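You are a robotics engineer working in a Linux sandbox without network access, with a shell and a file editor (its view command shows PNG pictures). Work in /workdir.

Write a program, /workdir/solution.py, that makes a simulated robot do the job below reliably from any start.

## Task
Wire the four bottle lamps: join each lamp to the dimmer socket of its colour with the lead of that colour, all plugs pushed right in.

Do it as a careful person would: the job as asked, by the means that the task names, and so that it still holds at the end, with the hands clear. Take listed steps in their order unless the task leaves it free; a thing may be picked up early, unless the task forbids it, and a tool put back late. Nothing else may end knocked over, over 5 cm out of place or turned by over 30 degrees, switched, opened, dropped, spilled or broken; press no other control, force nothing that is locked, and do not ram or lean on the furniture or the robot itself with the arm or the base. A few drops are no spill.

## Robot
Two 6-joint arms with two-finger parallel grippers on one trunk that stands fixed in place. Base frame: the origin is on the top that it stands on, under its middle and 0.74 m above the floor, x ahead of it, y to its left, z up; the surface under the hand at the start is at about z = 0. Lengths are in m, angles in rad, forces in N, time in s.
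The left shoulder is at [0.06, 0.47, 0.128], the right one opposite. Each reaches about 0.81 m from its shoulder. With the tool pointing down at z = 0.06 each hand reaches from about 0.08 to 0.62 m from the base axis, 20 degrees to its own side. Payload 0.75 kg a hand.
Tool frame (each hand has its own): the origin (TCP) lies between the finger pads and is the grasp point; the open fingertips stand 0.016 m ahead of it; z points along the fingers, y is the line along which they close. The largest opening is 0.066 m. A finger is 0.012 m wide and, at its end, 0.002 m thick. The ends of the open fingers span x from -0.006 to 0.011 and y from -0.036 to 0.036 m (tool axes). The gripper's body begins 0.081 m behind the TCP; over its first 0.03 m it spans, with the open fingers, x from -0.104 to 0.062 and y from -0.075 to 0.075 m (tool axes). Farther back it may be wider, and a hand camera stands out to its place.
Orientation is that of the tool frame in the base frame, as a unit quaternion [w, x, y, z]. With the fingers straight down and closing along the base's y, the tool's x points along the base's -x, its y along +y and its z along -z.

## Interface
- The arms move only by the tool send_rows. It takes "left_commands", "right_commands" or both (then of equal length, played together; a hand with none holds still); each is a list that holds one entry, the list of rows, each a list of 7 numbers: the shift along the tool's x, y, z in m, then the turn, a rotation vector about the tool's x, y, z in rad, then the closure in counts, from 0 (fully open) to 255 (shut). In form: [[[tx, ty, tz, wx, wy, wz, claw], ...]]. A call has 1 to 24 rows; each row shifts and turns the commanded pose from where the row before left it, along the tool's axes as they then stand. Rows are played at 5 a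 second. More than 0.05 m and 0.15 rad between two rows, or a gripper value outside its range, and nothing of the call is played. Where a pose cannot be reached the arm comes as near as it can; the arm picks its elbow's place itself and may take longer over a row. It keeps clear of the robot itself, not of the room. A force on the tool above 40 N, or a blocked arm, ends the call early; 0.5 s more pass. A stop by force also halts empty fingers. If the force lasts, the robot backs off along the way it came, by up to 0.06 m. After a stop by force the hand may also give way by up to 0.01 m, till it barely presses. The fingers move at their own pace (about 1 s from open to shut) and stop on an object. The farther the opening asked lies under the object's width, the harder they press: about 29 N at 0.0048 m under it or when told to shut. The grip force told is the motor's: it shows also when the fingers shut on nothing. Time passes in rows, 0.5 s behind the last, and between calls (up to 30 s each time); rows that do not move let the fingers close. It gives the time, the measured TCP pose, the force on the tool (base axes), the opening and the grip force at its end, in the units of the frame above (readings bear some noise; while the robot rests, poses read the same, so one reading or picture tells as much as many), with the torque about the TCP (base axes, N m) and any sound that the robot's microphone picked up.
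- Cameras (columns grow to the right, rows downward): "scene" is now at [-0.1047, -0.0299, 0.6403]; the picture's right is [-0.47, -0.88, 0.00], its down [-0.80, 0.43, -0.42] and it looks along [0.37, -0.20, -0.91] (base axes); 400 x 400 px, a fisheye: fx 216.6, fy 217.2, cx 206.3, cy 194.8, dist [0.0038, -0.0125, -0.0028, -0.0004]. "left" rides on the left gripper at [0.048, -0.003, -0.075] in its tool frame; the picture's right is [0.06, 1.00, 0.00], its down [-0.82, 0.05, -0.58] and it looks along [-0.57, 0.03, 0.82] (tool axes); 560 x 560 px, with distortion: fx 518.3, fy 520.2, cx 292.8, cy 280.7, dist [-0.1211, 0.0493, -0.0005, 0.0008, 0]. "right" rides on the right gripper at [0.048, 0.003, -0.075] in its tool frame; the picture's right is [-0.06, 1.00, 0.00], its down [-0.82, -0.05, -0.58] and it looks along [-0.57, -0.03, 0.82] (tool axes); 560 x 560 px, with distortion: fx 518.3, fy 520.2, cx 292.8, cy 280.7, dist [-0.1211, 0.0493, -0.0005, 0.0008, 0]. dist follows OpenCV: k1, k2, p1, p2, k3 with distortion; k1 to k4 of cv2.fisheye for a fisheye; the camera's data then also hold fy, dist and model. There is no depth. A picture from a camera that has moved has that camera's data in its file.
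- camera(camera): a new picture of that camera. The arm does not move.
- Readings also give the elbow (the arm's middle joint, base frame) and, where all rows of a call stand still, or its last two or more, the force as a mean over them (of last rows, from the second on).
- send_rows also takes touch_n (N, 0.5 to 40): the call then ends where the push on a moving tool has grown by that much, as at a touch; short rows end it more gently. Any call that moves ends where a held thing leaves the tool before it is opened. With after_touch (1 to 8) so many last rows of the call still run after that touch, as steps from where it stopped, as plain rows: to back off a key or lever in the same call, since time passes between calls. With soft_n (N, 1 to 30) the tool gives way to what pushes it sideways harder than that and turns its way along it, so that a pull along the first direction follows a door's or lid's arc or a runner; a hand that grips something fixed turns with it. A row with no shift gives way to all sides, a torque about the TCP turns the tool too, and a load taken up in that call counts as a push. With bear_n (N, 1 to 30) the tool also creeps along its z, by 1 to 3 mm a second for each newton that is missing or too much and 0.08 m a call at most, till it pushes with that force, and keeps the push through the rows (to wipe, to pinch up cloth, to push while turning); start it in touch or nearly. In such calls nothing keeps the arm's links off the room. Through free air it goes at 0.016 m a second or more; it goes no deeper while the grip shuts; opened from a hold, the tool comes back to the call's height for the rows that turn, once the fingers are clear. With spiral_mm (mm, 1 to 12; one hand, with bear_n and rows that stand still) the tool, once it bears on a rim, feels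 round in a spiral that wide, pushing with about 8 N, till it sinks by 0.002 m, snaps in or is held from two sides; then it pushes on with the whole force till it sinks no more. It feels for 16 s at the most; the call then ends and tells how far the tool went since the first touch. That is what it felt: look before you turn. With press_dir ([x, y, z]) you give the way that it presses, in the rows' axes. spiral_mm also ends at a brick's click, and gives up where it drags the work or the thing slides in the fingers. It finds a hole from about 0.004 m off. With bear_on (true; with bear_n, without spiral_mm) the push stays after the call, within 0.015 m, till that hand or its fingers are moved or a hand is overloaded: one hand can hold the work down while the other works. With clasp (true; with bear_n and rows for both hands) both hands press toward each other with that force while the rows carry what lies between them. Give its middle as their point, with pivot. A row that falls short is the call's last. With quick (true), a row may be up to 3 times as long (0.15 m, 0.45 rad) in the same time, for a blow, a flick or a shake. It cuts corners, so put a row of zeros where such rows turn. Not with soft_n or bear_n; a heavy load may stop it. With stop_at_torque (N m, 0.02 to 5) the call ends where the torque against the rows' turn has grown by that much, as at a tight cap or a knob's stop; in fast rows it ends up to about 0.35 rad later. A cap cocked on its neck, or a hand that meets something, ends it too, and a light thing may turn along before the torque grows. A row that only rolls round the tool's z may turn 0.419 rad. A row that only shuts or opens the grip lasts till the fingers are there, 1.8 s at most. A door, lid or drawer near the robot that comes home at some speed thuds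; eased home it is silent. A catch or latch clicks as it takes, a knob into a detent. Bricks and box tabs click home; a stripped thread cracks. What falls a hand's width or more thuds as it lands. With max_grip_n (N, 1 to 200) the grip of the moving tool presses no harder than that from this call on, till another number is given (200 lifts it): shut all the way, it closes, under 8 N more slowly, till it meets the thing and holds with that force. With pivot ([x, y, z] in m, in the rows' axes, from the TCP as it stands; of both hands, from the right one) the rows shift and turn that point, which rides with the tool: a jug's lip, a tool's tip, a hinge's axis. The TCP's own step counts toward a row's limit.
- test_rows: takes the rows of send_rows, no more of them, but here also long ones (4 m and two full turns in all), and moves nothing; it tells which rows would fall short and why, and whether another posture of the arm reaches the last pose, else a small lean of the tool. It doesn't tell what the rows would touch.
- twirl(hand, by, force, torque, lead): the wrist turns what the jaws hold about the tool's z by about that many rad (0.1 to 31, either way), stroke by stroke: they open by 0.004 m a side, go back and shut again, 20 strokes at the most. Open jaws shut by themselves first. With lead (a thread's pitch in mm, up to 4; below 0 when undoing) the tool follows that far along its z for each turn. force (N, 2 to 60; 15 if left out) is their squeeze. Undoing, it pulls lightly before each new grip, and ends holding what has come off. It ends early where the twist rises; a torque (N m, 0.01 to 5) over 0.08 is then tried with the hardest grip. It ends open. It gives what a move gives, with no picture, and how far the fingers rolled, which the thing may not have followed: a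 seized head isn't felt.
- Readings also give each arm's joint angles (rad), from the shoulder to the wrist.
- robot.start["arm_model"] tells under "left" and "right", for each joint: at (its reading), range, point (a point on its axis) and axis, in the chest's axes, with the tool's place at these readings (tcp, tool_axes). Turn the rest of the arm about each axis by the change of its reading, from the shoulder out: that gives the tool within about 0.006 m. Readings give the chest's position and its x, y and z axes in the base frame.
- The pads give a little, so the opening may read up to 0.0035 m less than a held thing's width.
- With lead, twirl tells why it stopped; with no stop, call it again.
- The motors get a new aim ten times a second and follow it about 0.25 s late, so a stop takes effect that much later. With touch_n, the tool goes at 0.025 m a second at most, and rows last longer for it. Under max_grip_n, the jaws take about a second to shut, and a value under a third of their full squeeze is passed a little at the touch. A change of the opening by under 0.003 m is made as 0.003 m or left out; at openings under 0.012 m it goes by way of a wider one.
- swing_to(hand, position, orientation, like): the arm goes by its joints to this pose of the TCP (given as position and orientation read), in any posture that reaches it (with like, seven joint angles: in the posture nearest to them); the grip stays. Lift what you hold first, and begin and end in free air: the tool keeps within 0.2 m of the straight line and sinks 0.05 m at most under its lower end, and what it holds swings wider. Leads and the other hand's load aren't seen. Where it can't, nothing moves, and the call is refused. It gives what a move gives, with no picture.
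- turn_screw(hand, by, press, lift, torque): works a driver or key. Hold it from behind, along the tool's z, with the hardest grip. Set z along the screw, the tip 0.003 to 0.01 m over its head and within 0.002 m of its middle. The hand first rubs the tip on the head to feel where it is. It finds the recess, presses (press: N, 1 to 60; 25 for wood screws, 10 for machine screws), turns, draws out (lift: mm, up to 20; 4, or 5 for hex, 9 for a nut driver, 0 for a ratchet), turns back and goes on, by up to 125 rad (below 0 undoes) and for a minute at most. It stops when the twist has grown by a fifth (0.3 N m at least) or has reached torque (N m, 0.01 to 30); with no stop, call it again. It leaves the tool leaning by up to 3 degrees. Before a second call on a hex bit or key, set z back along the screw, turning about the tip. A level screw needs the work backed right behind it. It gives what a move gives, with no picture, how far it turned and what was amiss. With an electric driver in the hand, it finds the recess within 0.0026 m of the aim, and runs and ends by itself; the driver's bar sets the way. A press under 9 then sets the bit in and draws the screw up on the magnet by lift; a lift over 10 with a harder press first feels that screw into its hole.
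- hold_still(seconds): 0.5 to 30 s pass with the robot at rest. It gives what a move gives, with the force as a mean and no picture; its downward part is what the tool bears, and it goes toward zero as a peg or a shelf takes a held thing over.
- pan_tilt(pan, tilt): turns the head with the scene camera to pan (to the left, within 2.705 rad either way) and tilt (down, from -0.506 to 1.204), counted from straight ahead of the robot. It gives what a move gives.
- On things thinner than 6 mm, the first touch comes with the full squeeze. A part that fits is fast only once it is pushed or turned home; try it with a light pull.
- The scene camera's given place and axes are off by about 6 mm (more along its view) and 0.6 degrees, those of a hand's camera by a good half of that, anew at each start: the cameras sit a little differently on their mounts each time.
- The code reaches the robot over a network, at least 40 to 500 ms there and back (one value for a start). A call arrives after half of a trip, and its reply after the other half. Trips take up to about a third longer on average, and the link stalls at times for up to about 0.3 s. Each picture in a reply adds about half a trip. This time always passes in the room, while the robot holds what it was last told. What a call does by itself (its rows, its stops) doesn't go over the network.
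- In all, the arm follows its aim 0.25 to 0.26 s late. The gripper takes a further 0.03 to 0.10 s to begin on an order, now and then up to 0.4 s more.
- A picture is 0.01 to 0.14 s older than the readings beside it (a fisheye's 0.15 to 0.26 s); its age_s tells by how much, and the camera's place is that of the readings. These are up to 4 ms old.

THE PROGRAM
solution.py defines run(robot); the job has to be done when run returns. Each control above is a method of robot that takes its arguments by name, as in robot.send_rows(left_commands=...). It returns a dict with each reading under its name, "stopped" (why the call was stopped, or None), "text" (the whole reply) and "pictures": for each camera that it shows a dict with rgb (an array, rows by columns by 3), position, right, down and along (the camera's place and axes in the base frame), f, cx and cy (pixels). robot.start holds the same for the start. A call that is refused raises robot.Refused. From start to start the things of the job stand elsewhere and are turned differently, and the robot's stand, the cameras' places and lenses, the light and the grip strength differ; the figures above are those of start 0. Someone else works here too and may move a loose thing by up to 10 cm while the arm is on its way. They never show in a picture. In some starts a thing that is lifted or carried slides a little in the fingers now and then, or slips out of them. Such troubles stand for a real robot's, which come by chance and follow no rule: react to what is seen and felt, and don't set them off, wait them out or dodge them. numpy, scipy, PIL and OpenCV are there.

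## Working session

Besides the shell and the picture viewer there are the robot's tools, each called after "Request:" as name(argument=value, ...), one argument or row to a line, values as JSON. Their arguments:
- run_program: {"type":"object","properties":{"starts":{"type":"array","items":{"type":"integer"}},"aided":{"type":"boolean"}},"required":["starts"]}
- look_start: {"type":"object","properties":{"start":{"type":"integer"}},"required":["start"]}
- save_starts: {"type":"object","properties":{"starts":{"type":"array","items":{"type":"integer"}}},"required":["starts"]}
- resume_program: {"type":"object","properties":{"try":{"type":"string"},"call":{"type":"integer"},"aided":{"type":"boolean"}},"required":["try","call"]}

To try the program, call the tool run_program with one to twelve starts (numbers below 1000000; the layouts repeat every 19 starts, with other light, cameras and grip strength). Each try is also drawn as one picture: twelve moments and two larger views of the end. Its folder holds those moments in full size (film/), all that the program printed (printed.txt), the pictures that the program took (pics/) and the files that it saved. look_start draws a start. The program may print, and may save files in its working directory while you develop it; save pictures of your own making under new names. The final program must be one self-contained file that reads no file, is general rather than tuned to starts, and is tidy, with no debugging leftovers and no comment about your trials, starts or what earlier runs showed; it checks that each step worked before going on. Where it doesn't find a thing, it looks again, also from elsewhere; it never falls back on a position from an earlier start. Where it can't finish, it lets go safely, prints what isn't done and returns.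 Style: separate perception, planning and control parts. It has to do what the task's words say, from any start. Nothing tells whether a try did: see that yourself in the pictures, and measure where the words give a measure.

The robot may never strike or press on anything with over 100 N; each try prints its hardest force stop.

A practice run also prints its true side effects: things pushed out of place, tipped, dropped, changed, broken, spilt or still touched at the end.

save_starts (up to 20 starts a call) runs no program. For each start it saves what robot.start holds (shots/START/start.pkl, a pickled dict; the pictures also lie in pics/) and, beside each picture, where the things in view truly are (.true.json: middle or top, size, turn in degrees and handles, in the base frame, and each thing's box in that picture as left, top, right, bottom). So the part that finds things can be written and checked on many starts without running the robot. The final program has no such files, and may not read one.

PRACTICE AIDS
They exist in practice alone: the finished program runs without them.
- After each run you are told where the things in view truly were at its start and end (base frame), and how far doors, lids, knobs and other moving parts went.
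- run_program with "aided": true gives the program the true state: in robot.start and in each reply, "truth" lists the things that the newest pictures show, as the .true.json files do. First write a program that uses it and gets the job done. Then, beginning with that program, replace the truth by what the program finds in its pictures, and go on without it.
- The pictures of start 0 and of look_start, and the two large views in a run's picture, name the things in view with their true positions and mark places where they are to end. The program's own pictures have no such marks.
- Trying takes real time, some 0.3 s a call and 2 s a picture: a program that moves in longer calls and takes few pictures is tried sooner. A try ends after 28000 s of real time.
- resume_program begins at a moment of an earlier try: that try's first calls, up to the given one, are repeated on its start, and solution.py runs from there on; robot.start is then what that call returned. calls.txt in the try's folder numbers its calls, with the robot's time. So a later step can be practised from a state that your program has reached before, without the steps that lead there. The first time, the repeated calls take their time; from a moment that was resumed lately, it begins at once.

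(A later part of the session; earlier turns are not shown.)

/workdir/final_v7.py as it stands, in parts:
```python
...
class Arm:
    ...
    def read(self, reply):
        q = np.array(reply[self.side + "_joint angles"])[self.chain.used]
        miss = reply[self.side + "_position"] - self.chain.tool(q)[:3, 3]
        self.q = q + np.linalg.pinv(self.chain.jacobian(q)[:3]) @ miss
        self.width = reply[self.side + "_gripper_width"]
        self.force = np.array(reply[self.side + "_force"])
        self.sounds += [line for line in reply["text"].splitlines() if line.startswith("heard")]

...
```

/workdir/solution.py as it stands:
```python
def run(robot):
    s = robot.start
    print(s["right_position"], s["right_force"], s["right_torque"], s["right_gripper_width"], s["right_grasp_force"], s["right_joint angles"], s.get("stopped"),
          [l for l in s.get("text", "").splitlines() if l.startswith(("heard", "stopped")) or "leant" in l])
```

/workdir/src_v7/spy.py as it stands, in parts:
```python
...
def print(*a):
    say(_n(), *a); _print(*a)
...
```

```bash
cd /workdir && ls && md5sum final_v7.py && diff -r src src_v7 && echo same && wc -l src/*.py && ls runs | tail -8
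```

```text
ba.py
build.py
core.py
det.py
e1.py
e2.py
edit.py
final_v5.py
final_v7.py
fiterr.py
fric.py
geo.py
held.pkl
jam.pkl
kin.py
last.py
maps.py
mont.py
mosaics.pkl
offline.py
pics
play.pkl
replan.txt
replay.py
runs
shots
solution.py
src
src_v1
src_v2
src_v3
src_v4
src_v5
src_v6
src_v7
start0
states.pkl
t_arch.py
t_cache.py
t_cal.py
t_cast.py
t_cast2.py
t_clut.py
t_crop.py
t_dry.py
t_dry2.py
t_elbow.py
t_fing.py
t_hand.py
t_held.py
t_held2.py
t_jam.py
t_kp.py
t_lay.py
t_out.py
t_pics.py
t_pink.py
t_pink2.py
t_pk.py
t_play.py
t_plug.py
t_push.py
t_refind.py
t_replan.py
t_scene.py
t_stops.py
t_tilt.py
t_vict.py
t_wall.py
t_white.py
t_why.py
t_zoom.py
tr.sh
v_end.py
v_scene.py
view
b1e2e6f1446758f3858c5732a671cd1f  final_v7.py
same
   225 src/a_geometry.py
   624 src/b_perception.py
     9 src/blank.py
   522 src/c_planning.py
   129 src/d_control.py
    26 src/dev.py
   367 src/e_task.py
     1 src/short.py
    20 src/slip.py
    79 src/spy.py
     8 src/weak.py
    69 src/x1.py
    25 src/x2.py
    37 src/x3.py
  2141 total
028_start40023
028_start40027
028_start40028
029_start40016
029_start40027
030_start40016
031_start40016
032_start40016
```

```bash
cd /workdir && cat src/e_task.py
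```

```text
# --------------------------------------------------------------------------
# The job
# --------------------------------------------------------------------------

class Job:
    """The skills that the job is made of, and their order."""

    MOST_STEPS = 40
    ATTEMPTS = ((0, 0, 25), (0, 0, 28), (0, -0.002, 28),        # aim aside and up (m), hardest push (N)
                (0, 0.002, 28), (0.002, 0, 31), (-0.002, 0, 31))

    def __init__(self, robot):
        self.robot = robot
        self.arm = self.room = self.row = self.fingers = None
        self.sockets, self.tried = {}, []
        self.plugged = {}       # socket -> how many pops had been heard when its plug snapped in
        self.retreat = None     # where to lay down what the hand holds

    # ---- moving and looking

    def go(self, goal, held=None, pace=0.03):
        arm = self.arm
        fingers = finger_points(max(arm.opening, arm.width), held)
        found = route(arm.body, self.room, arm.q, goal, fingers)
        if found is None:
            raise Setback("there is no free way")
        arm.move(*found[0], pace=pace)

    def look_at(self, target, distance, tilts, turn=0, roll=0):
        """Pictures of a place given in the row's axes: one, or none if no viewpoint is in reach."""
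        arm = self.arm
        arm.opening = FULL_OPENING
        target = apply(self.row.frame, target)
        for tool in islice(viewpoints(arm.body, self.room, target, distance, tilts, turn, roll), 3):
            try:
                self.go(tool)
                if arm.width < FULL_OPENING - 0.002:
                    arm.set_fingers(FULL_OPENING)
                return [arm.look()]
            except Setback:
                continue
        return []

    def sweep(self, beyond, count):
        """Places along the row, beginning at the end that the hand is nearer to."""
        places = np.linspace(self.row.ends[0] - beyond, self.row.ends[1] + beyond, count)
        return places[::-1] if within(self.row.frame, self.arm.tool[:3, 3])[1] > 0 else places

    # ---- finding the sockets

    def find_row(self):
        """Find the lamps roughly with the head camera and choose the nearer arm."""
        robot = self.robot
        pan, tilt = robot.start["head pan, tilt"]
        views = [scene_view(robot.start["pictures"]["scene"])]
        for turn in (0.0, -0.5, 0.5):
            if len(find_lamps(views[-1])) < len(COLOURS):
                robot.pan_tilt(pan=pan + turn, tilt=tilt - 0.15)
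                robot.hold_still(seconds=0.5)
                views.append(scene_view(robot.camera(camera="scene")["pictures"]["scene"]))
        view = max(views, key=lambda view: len(find_lamps(view)))
        lamps = find_lamps(view)
        if not len(lamps):
            raise Setback("the lamps are not to be seen")
        self.arm = Arm(robot, "left" if lamps[:, 1].mean() > 0 else "right")
        self.arm.chain.side_room = max(find_table_side(view, self.arm.chain.points[0]) - 0.022, 0.115)
        self.set_row(lamps, 0.02)

    def set_row(self, lamps, doubt):
        foot = self.arm.chain.points[0]
        self.row = Row(lamps, foot)
        self.room = Room(self.row, foot, doubt)

    def calibrate(self):
        """Look at the sockets from far and near till all are placed."""
        arm = self.arm
        calibration, views = Calibration(arm.body, arm.lens), []

        def take_in(new_views, doubt):
            views.extend(new_views)
            for view in new_views:
                calibration.note_sockets(view)
            if len(calibration.sightings) < 6:
                return np.inf
            self.fingers, calibration.fingertips = find_fingers(views) or (None, None)
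            miss = calibration.update()
            arm.body = calibration.body
            lamps = [place for name, place in calibration.places.items() if name[1] == "lamp"]
            if len(lamps) == len(COLOURS):
                self.set_row(np.array(lamps), doubt)
            return miss

        for dimmer in self.look_at((-0.07, 0, 0), 0.36, (0, 10, 20)):
            arm.gains = white_balance(dimmer.image)
        for again in range(3):
            take_in([view for y in self.sweep(0.04 * again - 0.04, 4 + again)
                     for view in self.look_at((-0.07, y, 0), 0.36, (0, 10, 20))], 0.01)
            ways = zip(self.sweep(-0.05, 6), (20, -10, 15, -15, 0, 10), (0, -12, 12, -8, 12, -6))
            miss = take_in([view for y, turn, roll in ways for view in
                            self.look_at((-0.02, y, 0.03), 0.22 + 0.03 * again, (35, 28, 20), turn, roll)], 0.01)
            if miss < 1.0 and len(calibration.sockets()) == 2 * len(COLOURS) and self.fingers is not None:
                break
        else:
            raise Setback("the sockets could not all be placed")
        for view in views:
            view.camera = arm.body.camera(view.joints)
            calibration.note_plugs(view, self.row)
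        take_in([], 0.0)
        self.sockets = calibration.sockets()

    # ---- looking at the leads

    def survey(self, back=0.0):
        """Pictures of the table and the sockets; back looks nearer to the robot."""
        views = [view for y in self.sweep(0.07, 6)
                 for view in self.look_at((-0.125 - back, y, 0), 0.34, (-12, -22, 0, 12, 24))]
        if not views:
            raise Setback("the table is not to be seen")
        return views

    def socket_state(self, name, views):
        """'empty', 'in', 'hanging', or None where the pictures do not tell."""
        if any(name in view.sockets for view in views):
            return "empty"
        out = standing_out(views, name[0], self.row.seated(self.sockets[name]))
        return None if out is None else "in" if out < 0.005 else "hanging"

    def check_sockets(self, views):
        """Keep as plugged only what still looks so, looking closer where in
        doubt.  Gives the sockets that hold a plug which has not snapped in."""
        states = {name: self.socket_state(name, views) for name in self.sockets}
        for name, pops in list(self.plugged.items()):
            if states[name] in (None, "hanging"):
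                place = within(self.row.frame, self.sockets[name]) - [0.02, 0, 0]
                states[name] = self.socket_state(name, self.look_at(place, 0.24, (0, 10, 20)))
            if states[name] == "empty" or states[name] != "in" and self.arm.heard("pop") > pops:
                del self.plugged[name]
        return [name for name, state in states.items() if state in ("in", "hanging") and name not in self.plugged]

    def plan(self, views):
        """Map the table, find the loose plugs and choose the next step."""
        seated = {colour: [self.row.seated(self.sockets[name]) for name in self.plugged if name[0] == colour]
                  for colour in COLOURS}
        table = Table(views, self.row, self.fingers, seated)
        self.room.update(table, sum(seated.values(), []))
        plugs = {colour: loose_plugs(views, self.row, colour, table, seated[colour]) for colour in COLOURS}
        return Planner(self.arm.body, self.arm.q, self.room, self.sockets, self.plugged, plugs, self.tried).next_step()

    # ---- handling a lead

    def look_again(self, grip):
        """The frame of the plug or cord, as the hand that hovers over it sees it."""
        end, view = grip.end, self.arm.look()
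        frame = refind_cord(grip.frame, end.colour, view) if grip.run else refind_plug(end.plug, view)
        if frame is None:
            raise Setback("the %s lead is not where it was" % end.colour)
        return frame

    def take(self, grip):
        """Close the fingers on a plug or a cord."""
        arm, colour = self.arm, grip.end.colour
        arm.set_fingers(grip.opening)
        self.go(shifted(grip.tool, CARRY * UP))
        arm.move(shifted(grip.tool, HOVER * UP), pace=0.012)
        grip.frame = self.look_again(grip)
        tool = grip.tool
        if not self.room.admits(tool, finger_points(grip.opening), 0.001):
            raise Setback("the %s lead lies too near to something" % colour)
        above = shifted(tool, 0.014 * UP)
        arm.move(above, pace=0.008)
        arm.settle(above, PAD, 0.0015)
        arm.move(tool, pace=0.006, learn=False)
        for _ in range(2):
            miss = arm.miss(tool, PAD)
            if np.linalg.norm(miss[:2]) > 0.002 or miss[2] < -0.001:
                arm.follow([arm.joints_for(shifted(tool, 0.5 * miss * UP))], learn=False)
        if arm.force[2] > 7:        # the fingertips bear on the table
            arm.relax()
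        self.retreat = tool
        arm.set_fingers(0.0)
        low, high = CORD_GRIP if grip.run else PLUG_GRIP
        if not low < arm.width < high:
            raise Setback("the grip on the %s lead is %.1f mm wide" % (colour, 1000 * arm.width))

    def release(self, opening):
        """Open the fingers a little and draw them off, upward in their own plane."""
        arm = self.arm
        arm.set_fingers(opening)
        self.retreat = None
        across = arm.tool[:3, 1]
        for away in (0.012, 0.0, -0.01):
            shift = CARRY * UP - away * self.row.inward
            goal = shifted(arm.tool, shift - (shift @ across) * across)
            if trace(arm.body, arm.q, steps(arm.tool, goal, 0.02, 0.1)):
                arm.move(goal, pace=0.012)
                return

    def shift(self, step):
        self.take(step.grip)
        self.arm.move(*step.way, pace=0.012, learn=False)
        self.release(step.grip.opening)

    def socket_for(self, name, held):
        socket = approach(self.arm.body, self.room, self.sockets[name], held)
        if socket is None:
            raise Setback("the %s plug sits too badly in the fingers for its %s" % name)
        return socket

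    def pick_up(self, grip):
        """Lift a plug off the table; gives its frame in the tool's axes."""
        self.take(grip)
        held = grip.held(self.arm.tool)
        self.arm.move(shifted(self.arm.tool, CARRY * UP), pace=0.012)
        return held

    def draw_out(self, name):
        """Take a plug out of the socket that it hangs in; gives its frame in the tool's axes."""
        arm, lying = self.arm, level(PLUG_RADIUS * UP, 0.0)
        held = np.linalg.inv(gripping(shifted(lying, (-0.001, 0, 0)), np.radians(40))) @ lying
        socket = self.socket_for(name, held)
        tool = presenting(socket, held, -0.003)
        arm.set_fingers(RELEASE)
        self.go(shifted(tool, 0.035 * socket[:3, 2]))
        arm.move(tool, pace=0.006)
        arm.settle(tool, PAD, 0.002)
        arm.set_fingers(0.0)
        if not PLUG_GRIP[0] < arm.width < PLUG_GRIP[1]:
            raise Setback("the %s plug is not in the %s" % name)
        self.retreat = gripping(level((socket[:3, 3] - 0.09 * self.row.inward) * [1, 1, 0], self.row.yaw), 0.3)
        self.draw_back(socket, held)
        return held

    def inspect(self, colour, socket, held):
        """The plug's frame in the tool's axes, as the camera sees it.  Where it
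        seems to have moved, it is looked at against other ground as well."""
        arm, sights = self.arm, []
        for back in (0.0, 0.03):
            self.go(shifted(inspecting(socket, held), back * (0.5 * UP - self.row.inward)), held, pace=0.012)
            plug = find_held_plug(arm.look(), colour, arm.tool @ held) if arm.width > PLUG_GRIP[0] else None
            if plug:
                sights.append((plug.quality, np.linalg.inv(arm.tool) @ plug.frame))
                if np.linalg.norm(sights[-1][1][:3, 3] - held[:3, 3]) < 0.002:
                    return sights[-1][1]
        if not sights:
            raise Setback("the %s plug does not show between the fingers" % colour)
        return max(sights, key=lambda sight: sight[0])[1]

    def plug_in(self, name, held):
        """See how the plug sits in the fingers, and push it into its socket."""
        arm = self.arm
        socket = self.socket_for(name, held)
        self.go(shifted(inspecting(socket, held), 0.02 * UP), held, pace=0.02)
        for aside, up, most in self.ATTEMPTS:
            held = self.inspect(name[0], socket, held)
            socket = self.socket_for(name, held)
            if self.insert(socket @ pose(place=(0, aside, up)), held, most):
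                self.plugged[name] = arm.heard("pop")
                self.release(RELEASE)
                return
        raise Setback("the %s plug does not go into the %s" % name)

    def insert(self, socket, held, most):
        """Bring the pin to the socket and push it home; failing that, draw back."""
        arm = self.arm
        self.go(presenting(socket, held, 0.02), held, pace=0.01)
        for gap in (0.013, 0.007, 0.002):
            arm.follow([arm.joints_for(presenting(socket, held, gap))])
        arm.settle(presenting(socket, held, 0.001), apply(held, PIN_TIP), 0.002)
        if self.push_home(socket, held, most):
            return True
        self.draw_back(socket, held)
        return False

    def depth(self, socket, held):
        return within(socket, apply(self.arm.tool @ held, PIN_TIP))[0]

    def push_home(self, socket, held, most):
        """Push straight and ever harder till the plug snaps in.  Gives up where
        the pin stands on the socket's face or the plug slides in the fingers."""
        arm = self.arm
        snaps, pops = arm.heard("snap"), arm.heard("pop")
        with suppress(Setback):     # a stop on force only ends the push
            arm.push(presenting(socket, held, -0.0015), self.row.inward, 0)
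            for force in (6, 11, 15, *range(19, most + 1, 3)):
                depth = self.depth(socket, held)
                missed = force > 22 and depth < 0.4 * PIN_LENGTH
                slipped = depth > PIN_LENGTH + 0.002 or arm.width < PLUG_GRIP[0]
                if arm.heard("snap") > snaps or missed or slipped or np.linalg.norm(arm.force) > 35:
                    break
                arm.push(presenting(socket, held, -depth - 0.0005), self.row.inward, force)
            arm.relax()
        return arm.heard("snap") > snaps and arm.heard("pop") == pops

    def draw_back(self, socket, held):
        """Draw the pin straight out of the socket."""
        arm, depth = self.arm, self.depth(socket, held)
        for back in (0.003, 0.007, 0.012, 0.02):
            arm.follow([arm.joints_for(presenting(socket, held, back - depth))], learn=back > 0.01)

    def let_go(self):
        """Lay down whatever the hand holds, and lift the hand off the table."""
        arm = self.arm
        try:
            if self.retreat is not None and arm.width > 0.001 and np.linalg.norm(arm.miss(self.retreat, PAD)) > 0.008:
                if within(self.row.frame, arm.tool[:3, 3])[0] > -0.06:
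                    arm.move(shifted(arm.tool, -0.025 * self.row.inward), pace=0.005, learn=False)
                self.go(shifted(self.retreat, CARRY * UP), pace=0.02)
                arm.move(shifted(self.retreat, 0.003 * UP), pace=0.01, learn=False)
        except Setback:
            arm.relax()
        if arm.tool[2, 3] < 0.09 or arm.opening < RELEASE:
            self.release(max(arm.opening, RELEASE))

    # ---- the whole job

    def work(self):
        self.find_row()
        self.calibrate()
        idle = 0
        for _ in range(self.MOST_STEPS):
            try:
                views = self.survey(0.04 * (idle % 3))
                hanging_in = self.check_sockets(views)
                if len(self.plugged) == len(self.sockets):
                    return
                if hanging_in:
                    self.plug_in(hanging_in[0], self.draw_out(hanging_in[0]))
                    continue
                step = self.plan(views)
                idle = 0 if step else idle + 1
                if idle > 5:
                    return
                if step is None:
                    self.tried.clear()
                    continue
                self.tried.append(step.grip)
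                if step.way:
                    self.shift(step)
                else:
                    self.plug_in(step.grip.end.socket, self.pick_up(step.grip))
                    self.tried.pop()
            except (Setback, ValueError) as setback:      # a fit that breaks down raises ValueError
                print("setback:", setback)
                with suppress(Setback):
                    self.let_go()

    def finish(self):
        """Let go and raise the hand clear of everything."""
        if self.arm is not None:
            self.let_go()
            self.arm.opening = FULL_OPENING
            self.go(tool_pose(apply(self.row.frame, (-0.2, 0, 0.26)), self.row.yaw, 0.0))


def run(robot):
    job = Job(robot)
    for part in (job.work, job.finish):
        try:
            part()
        except Exception as error:      # whatever went wrong, the hand still has to let go
            print("gave up:", error)
    missing = [name for name in product(COLOURS, ("lamp", "dimmer")) if name not in job.plugged]
    for colour, socket in missing:
        print("not done: the %s plug is not in its %s socket" % (colour, socket))
    if not missing:
        print("All four lamps are wired to the dimmer.")
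```

```bash
cd /workdir && cat src/d_control.py && cat build.py && cat v_end.py
```

```text
# --------------------------------------------------------------------------
# Control
# --------------------------------------------------------------------------

class Setback(Exception):
    """A step did not work; the job goes on from a new look."""


class Arm:
    """Moves one arm by its true poses, making up for its joints' friction."""

    PLAY = np.array([2.7, 6.0, 8.0, 1.5, 1.5, 1.0]) * 1e-3      # half of each joint's dead band (rad)
    SAG = np.array([0, 13.5, 0, 0, 0, 0]) * 1e-3                 # the band's middle
    PLAY_BY_REACH, SAG_BY_REACH = 0.027, -0.063                  # what the shoulder adds for each m of reach
    STIFFNESS = np.array([200, 200, 250, 100, 130, 1000.0])      # N m per rad

    def __init__(self, robot, side):
        self.robot, self.side = robot, side
        self.chain = Chain(robot.start, side)
        picture = robot.start["pictures"][side]
        self.lens, self.gains = Lens(picture), 1.0
        self.body = Body(self.chain, np.linalg.inv(self.chain.home) @ told_pose(picture))
        self.sounds = []
        self.read(robot.start)
        self.aim = self.q.copy()        # the commanded pose, as joint angles
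        self.lead = np.zeros(6)         # how far the joints lately trailed more than expected
        self.opening = FULL_OPENING

    def read(self, reply):
        q = np.array(reply[self.side + "_joint angles"])[self.chain.used]
        miss = reply[self.side + "_position"] - self.chain.tool(q)[:3, 3]
        self.q = q + np.linalg.pinv(self.chain.jacobian(q)[:3]) @ miss
        self.width = reply[self.side + "_gripper_width"]
        self.force = np.array(reply[self.side + "_force"])
        self.sounds += [line for line in reply["text"].splitlines() if line.startswith("heard")]

    def heard(self, sound):
        """How often that sound has been heard so far."""
        return sum(line.count(sound) for line in self.sounds)

    @property
    def tool(self):
        return self.body.tool(self.q)

    def look(self):
        picture = self.robot.camera(camera=self.side)["pictures"][self.side]
        self.q = self.chain.refined(self.q, told_pose(picture) @ np.linalg.inv(self.body.told_mount))
        return View(picture, self.body.camera(self.q), self.q, self.gains)

    def rows(self, aims):
        claw = int(round(255 * (1 - self.opening / FULL_OPENING)))
        poses = self.chain.tool(np.array([self.aim] + list(aims)))
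        moves = np.linalg.inv(poses[:-1]) @ poses[1:]
        turns = Rotation.from_matrix(moves[:, :3, :3]).as_rotvec()
        return {self.side + "_commands": [[row + [claw] for row in np.c_[moves[:, :3, 3], turns].tolist()]]}

    def play(self, aims, check=False):
        """Command these joint angles, one set a row."""
        for first in range(0, len(aims), 24):
            part = aims[first:first + 24]
            try:
                if check and "fall short" in self.robot.test_rows(**self.rows(part))["text"]:
                    raise Setback("the way is out of the arm's reach")
                reply = self.robot.send_rows(**self.rows(part))
            except self.robot.Refused as refusal:
                raise Setback("a move was refused: %s" % refusal)
            self.read(reply)
            if reply["stopped"] or "out of reach" in reply["text"]:
                self.aim, self.lead = self.q.copy(), np.zeros(6)
                raise Setback(reply["stopped"] or "the arm fell short")
            self.aim = part[-1]

    def aim_for(self, q, way):
        """What to command so that joints that move this way (1, -1 or 0) come to q."""
        reach = abs(self.chain.jacobian(q)[2, 1]) * np.eye(6)[1]
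        return q + self.lead + self.SAG + self.SAG_BY_REACH * reach + way * (self.PLAY + self.PLAY_BY_REACH * reach)

    def follow(self, path, learn=True, check=False):
        """Go through these joint angles, leading each joint by its dead band."""
        aims, way = [], np.zeros(6)
        for last, q in zip([self.q] + path, path):
            way = np.where(np.abs(q - last) > 3e-4, np.sign(q - last), way)
            aims.append(self.aim_for(q, way))
        self.play(aims, check)
        if learn:
            self.lead = np.clip(self.lead + 0.7 * np.abs(way) * (path[-1] - self.q), -0.03, 0.03)

    def move(self, *goals, pace=0.03, learn=True):
        """Go through these poses in straight lines, easing into the last."""
        poses = [p for a, b in zip([self.tool, *goals], goals) for p in steps(a, b, pace, 0.11)]
        before = ([self.tool] + poses)[-2]
        poses[-1:] = [between(before, goals[-1], part) for part in (0.6, 0.9, 1.0)]
        path = trace(self.body, self.q, poses, -0.01)
        if path is None:
            raise Setback("a pose is out of the arm's reach")
        self.follow(path, learn, check=len(path) > 6)

    def miss(self, goal, point):
        return apply(goal, point) - apply(self.tool, point)

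    def settle(self, goal, point, near, tries=3):
        """Bring a point of the tool's frame to within near of where the goal has it."""
        for _ in range(tries):
            if np.linalg.norm(self.miss(goal, point)) < near:
                break
            self.follow([self.joints_for(goal)])

    def joints_for(self, goal):
        path = trace(self.body, self.q, [goal], -0.01)
        if path is None:
            raise Setback("a pose is out of the arm's reach")
        return path[0]

    def push(self, goal, direction, force):
        """Go to the goal in a direction and bear that way with the force."""
        q = self.joints_for(goal)
        slope = self.body.jacobian(q)
        way = np.sign(np.linalg.lstsq(slope, np.r_[direction, 0, 0, 0], rcond=None)[0])
        self.play([self.aim_for(q, way) + slope[:3].T @ (force * direction) / self.STIFFNESS])

    def relax(self):
        self.play([self.aim_for(self.q, 0)])

    def set_fingers(self, opening):
        self.opening = opening
        self.play([self.aim] * 2)

import glob,sys,os
parts=sorted(glob.glob('/workdir/src/[a-e]_*.py'))
txt=''.join(open(p).read() for p in parts)
open('/workdir/core.py','w').write(txt)
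if len(sys.argv)>1:
    extra=''.join('\n'+open('/workdir/src/'+a+'.py').read() for a in sys.argv[1:] if a!='final')
    open('/workdir/solution.py','w').write(txt+extra)
import sys,glob,json,cv2,numpy as np
from core import *
def load(p):
    d=json.load(open(p[:-4]+'.json')); d['rgb']=cv2.imread(p)[...,::-1]; return d
rows=[]
for r in sorted(glob.glob('runs/%s_*'%sys.argv[1])):
    n=int(r.split('start')[1]); y0=-0.16 if n%19 in (1,3,7,13) else -0.21
    pics=[load(p) for p in sorted(glob.glob(r+'/pics/*right.png'))[-6:]]
    vs=[View(p,told_pose(p)) for p in pics]; tiles=[]
    for dy,c in ((-0.225,'green'),(-0.135,'blue'),(0.135,'yellow'),(0.225,'pink')):
        px=[v.pixels(np.array([0.41,y0+dy,0.032])) for v in vs]
        k=int(np.argmin([abs(p[0]-290)+1000*(not v.holds(p,5)) +1000*(v.camera[2,3]<0.2) for p,v in zip(px,vs)]))
        im=np.pad(pics[k]['rgb'],((100,100),(100,100),(0,0))); x,y=(px[k]+100).astype(int)
        tiles.append(cv2.resize(im[y-85:y+75,x-70:x+70],(140,160)))
    t=np.hstack(tiles+[np.zeros((160,10,3),np.uint8)]); cv2.putText(t,str(n),(2,14),0,0.5,(255,255,255),1); rows.append(t)
while len(rows)%3: rows.append(rows[0]*0)
cv2.imwrite('/tmp/ends.png',np.vstack([np.hstack(rows[i:i+3]) for i in range(0,len(rows),3)])[...,::-1])
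```

```bash
cd /workdir && python3 build.py final && md5sum solution.py final_v7.py && wc -l solution.py && python3 -c "import ast;ast.parse(open('solution.py').read());print('ok')" && grep -nE "open\(|pickle|truth|imwrite|start [0-9]" solution.py
```

```text
b1e2e6f1446758f3858c5732a671cd1f  solution.py
b1e2e6f1446758f3858c5732a671cd1f  final_v7.py
1867 solution.py
ok
```

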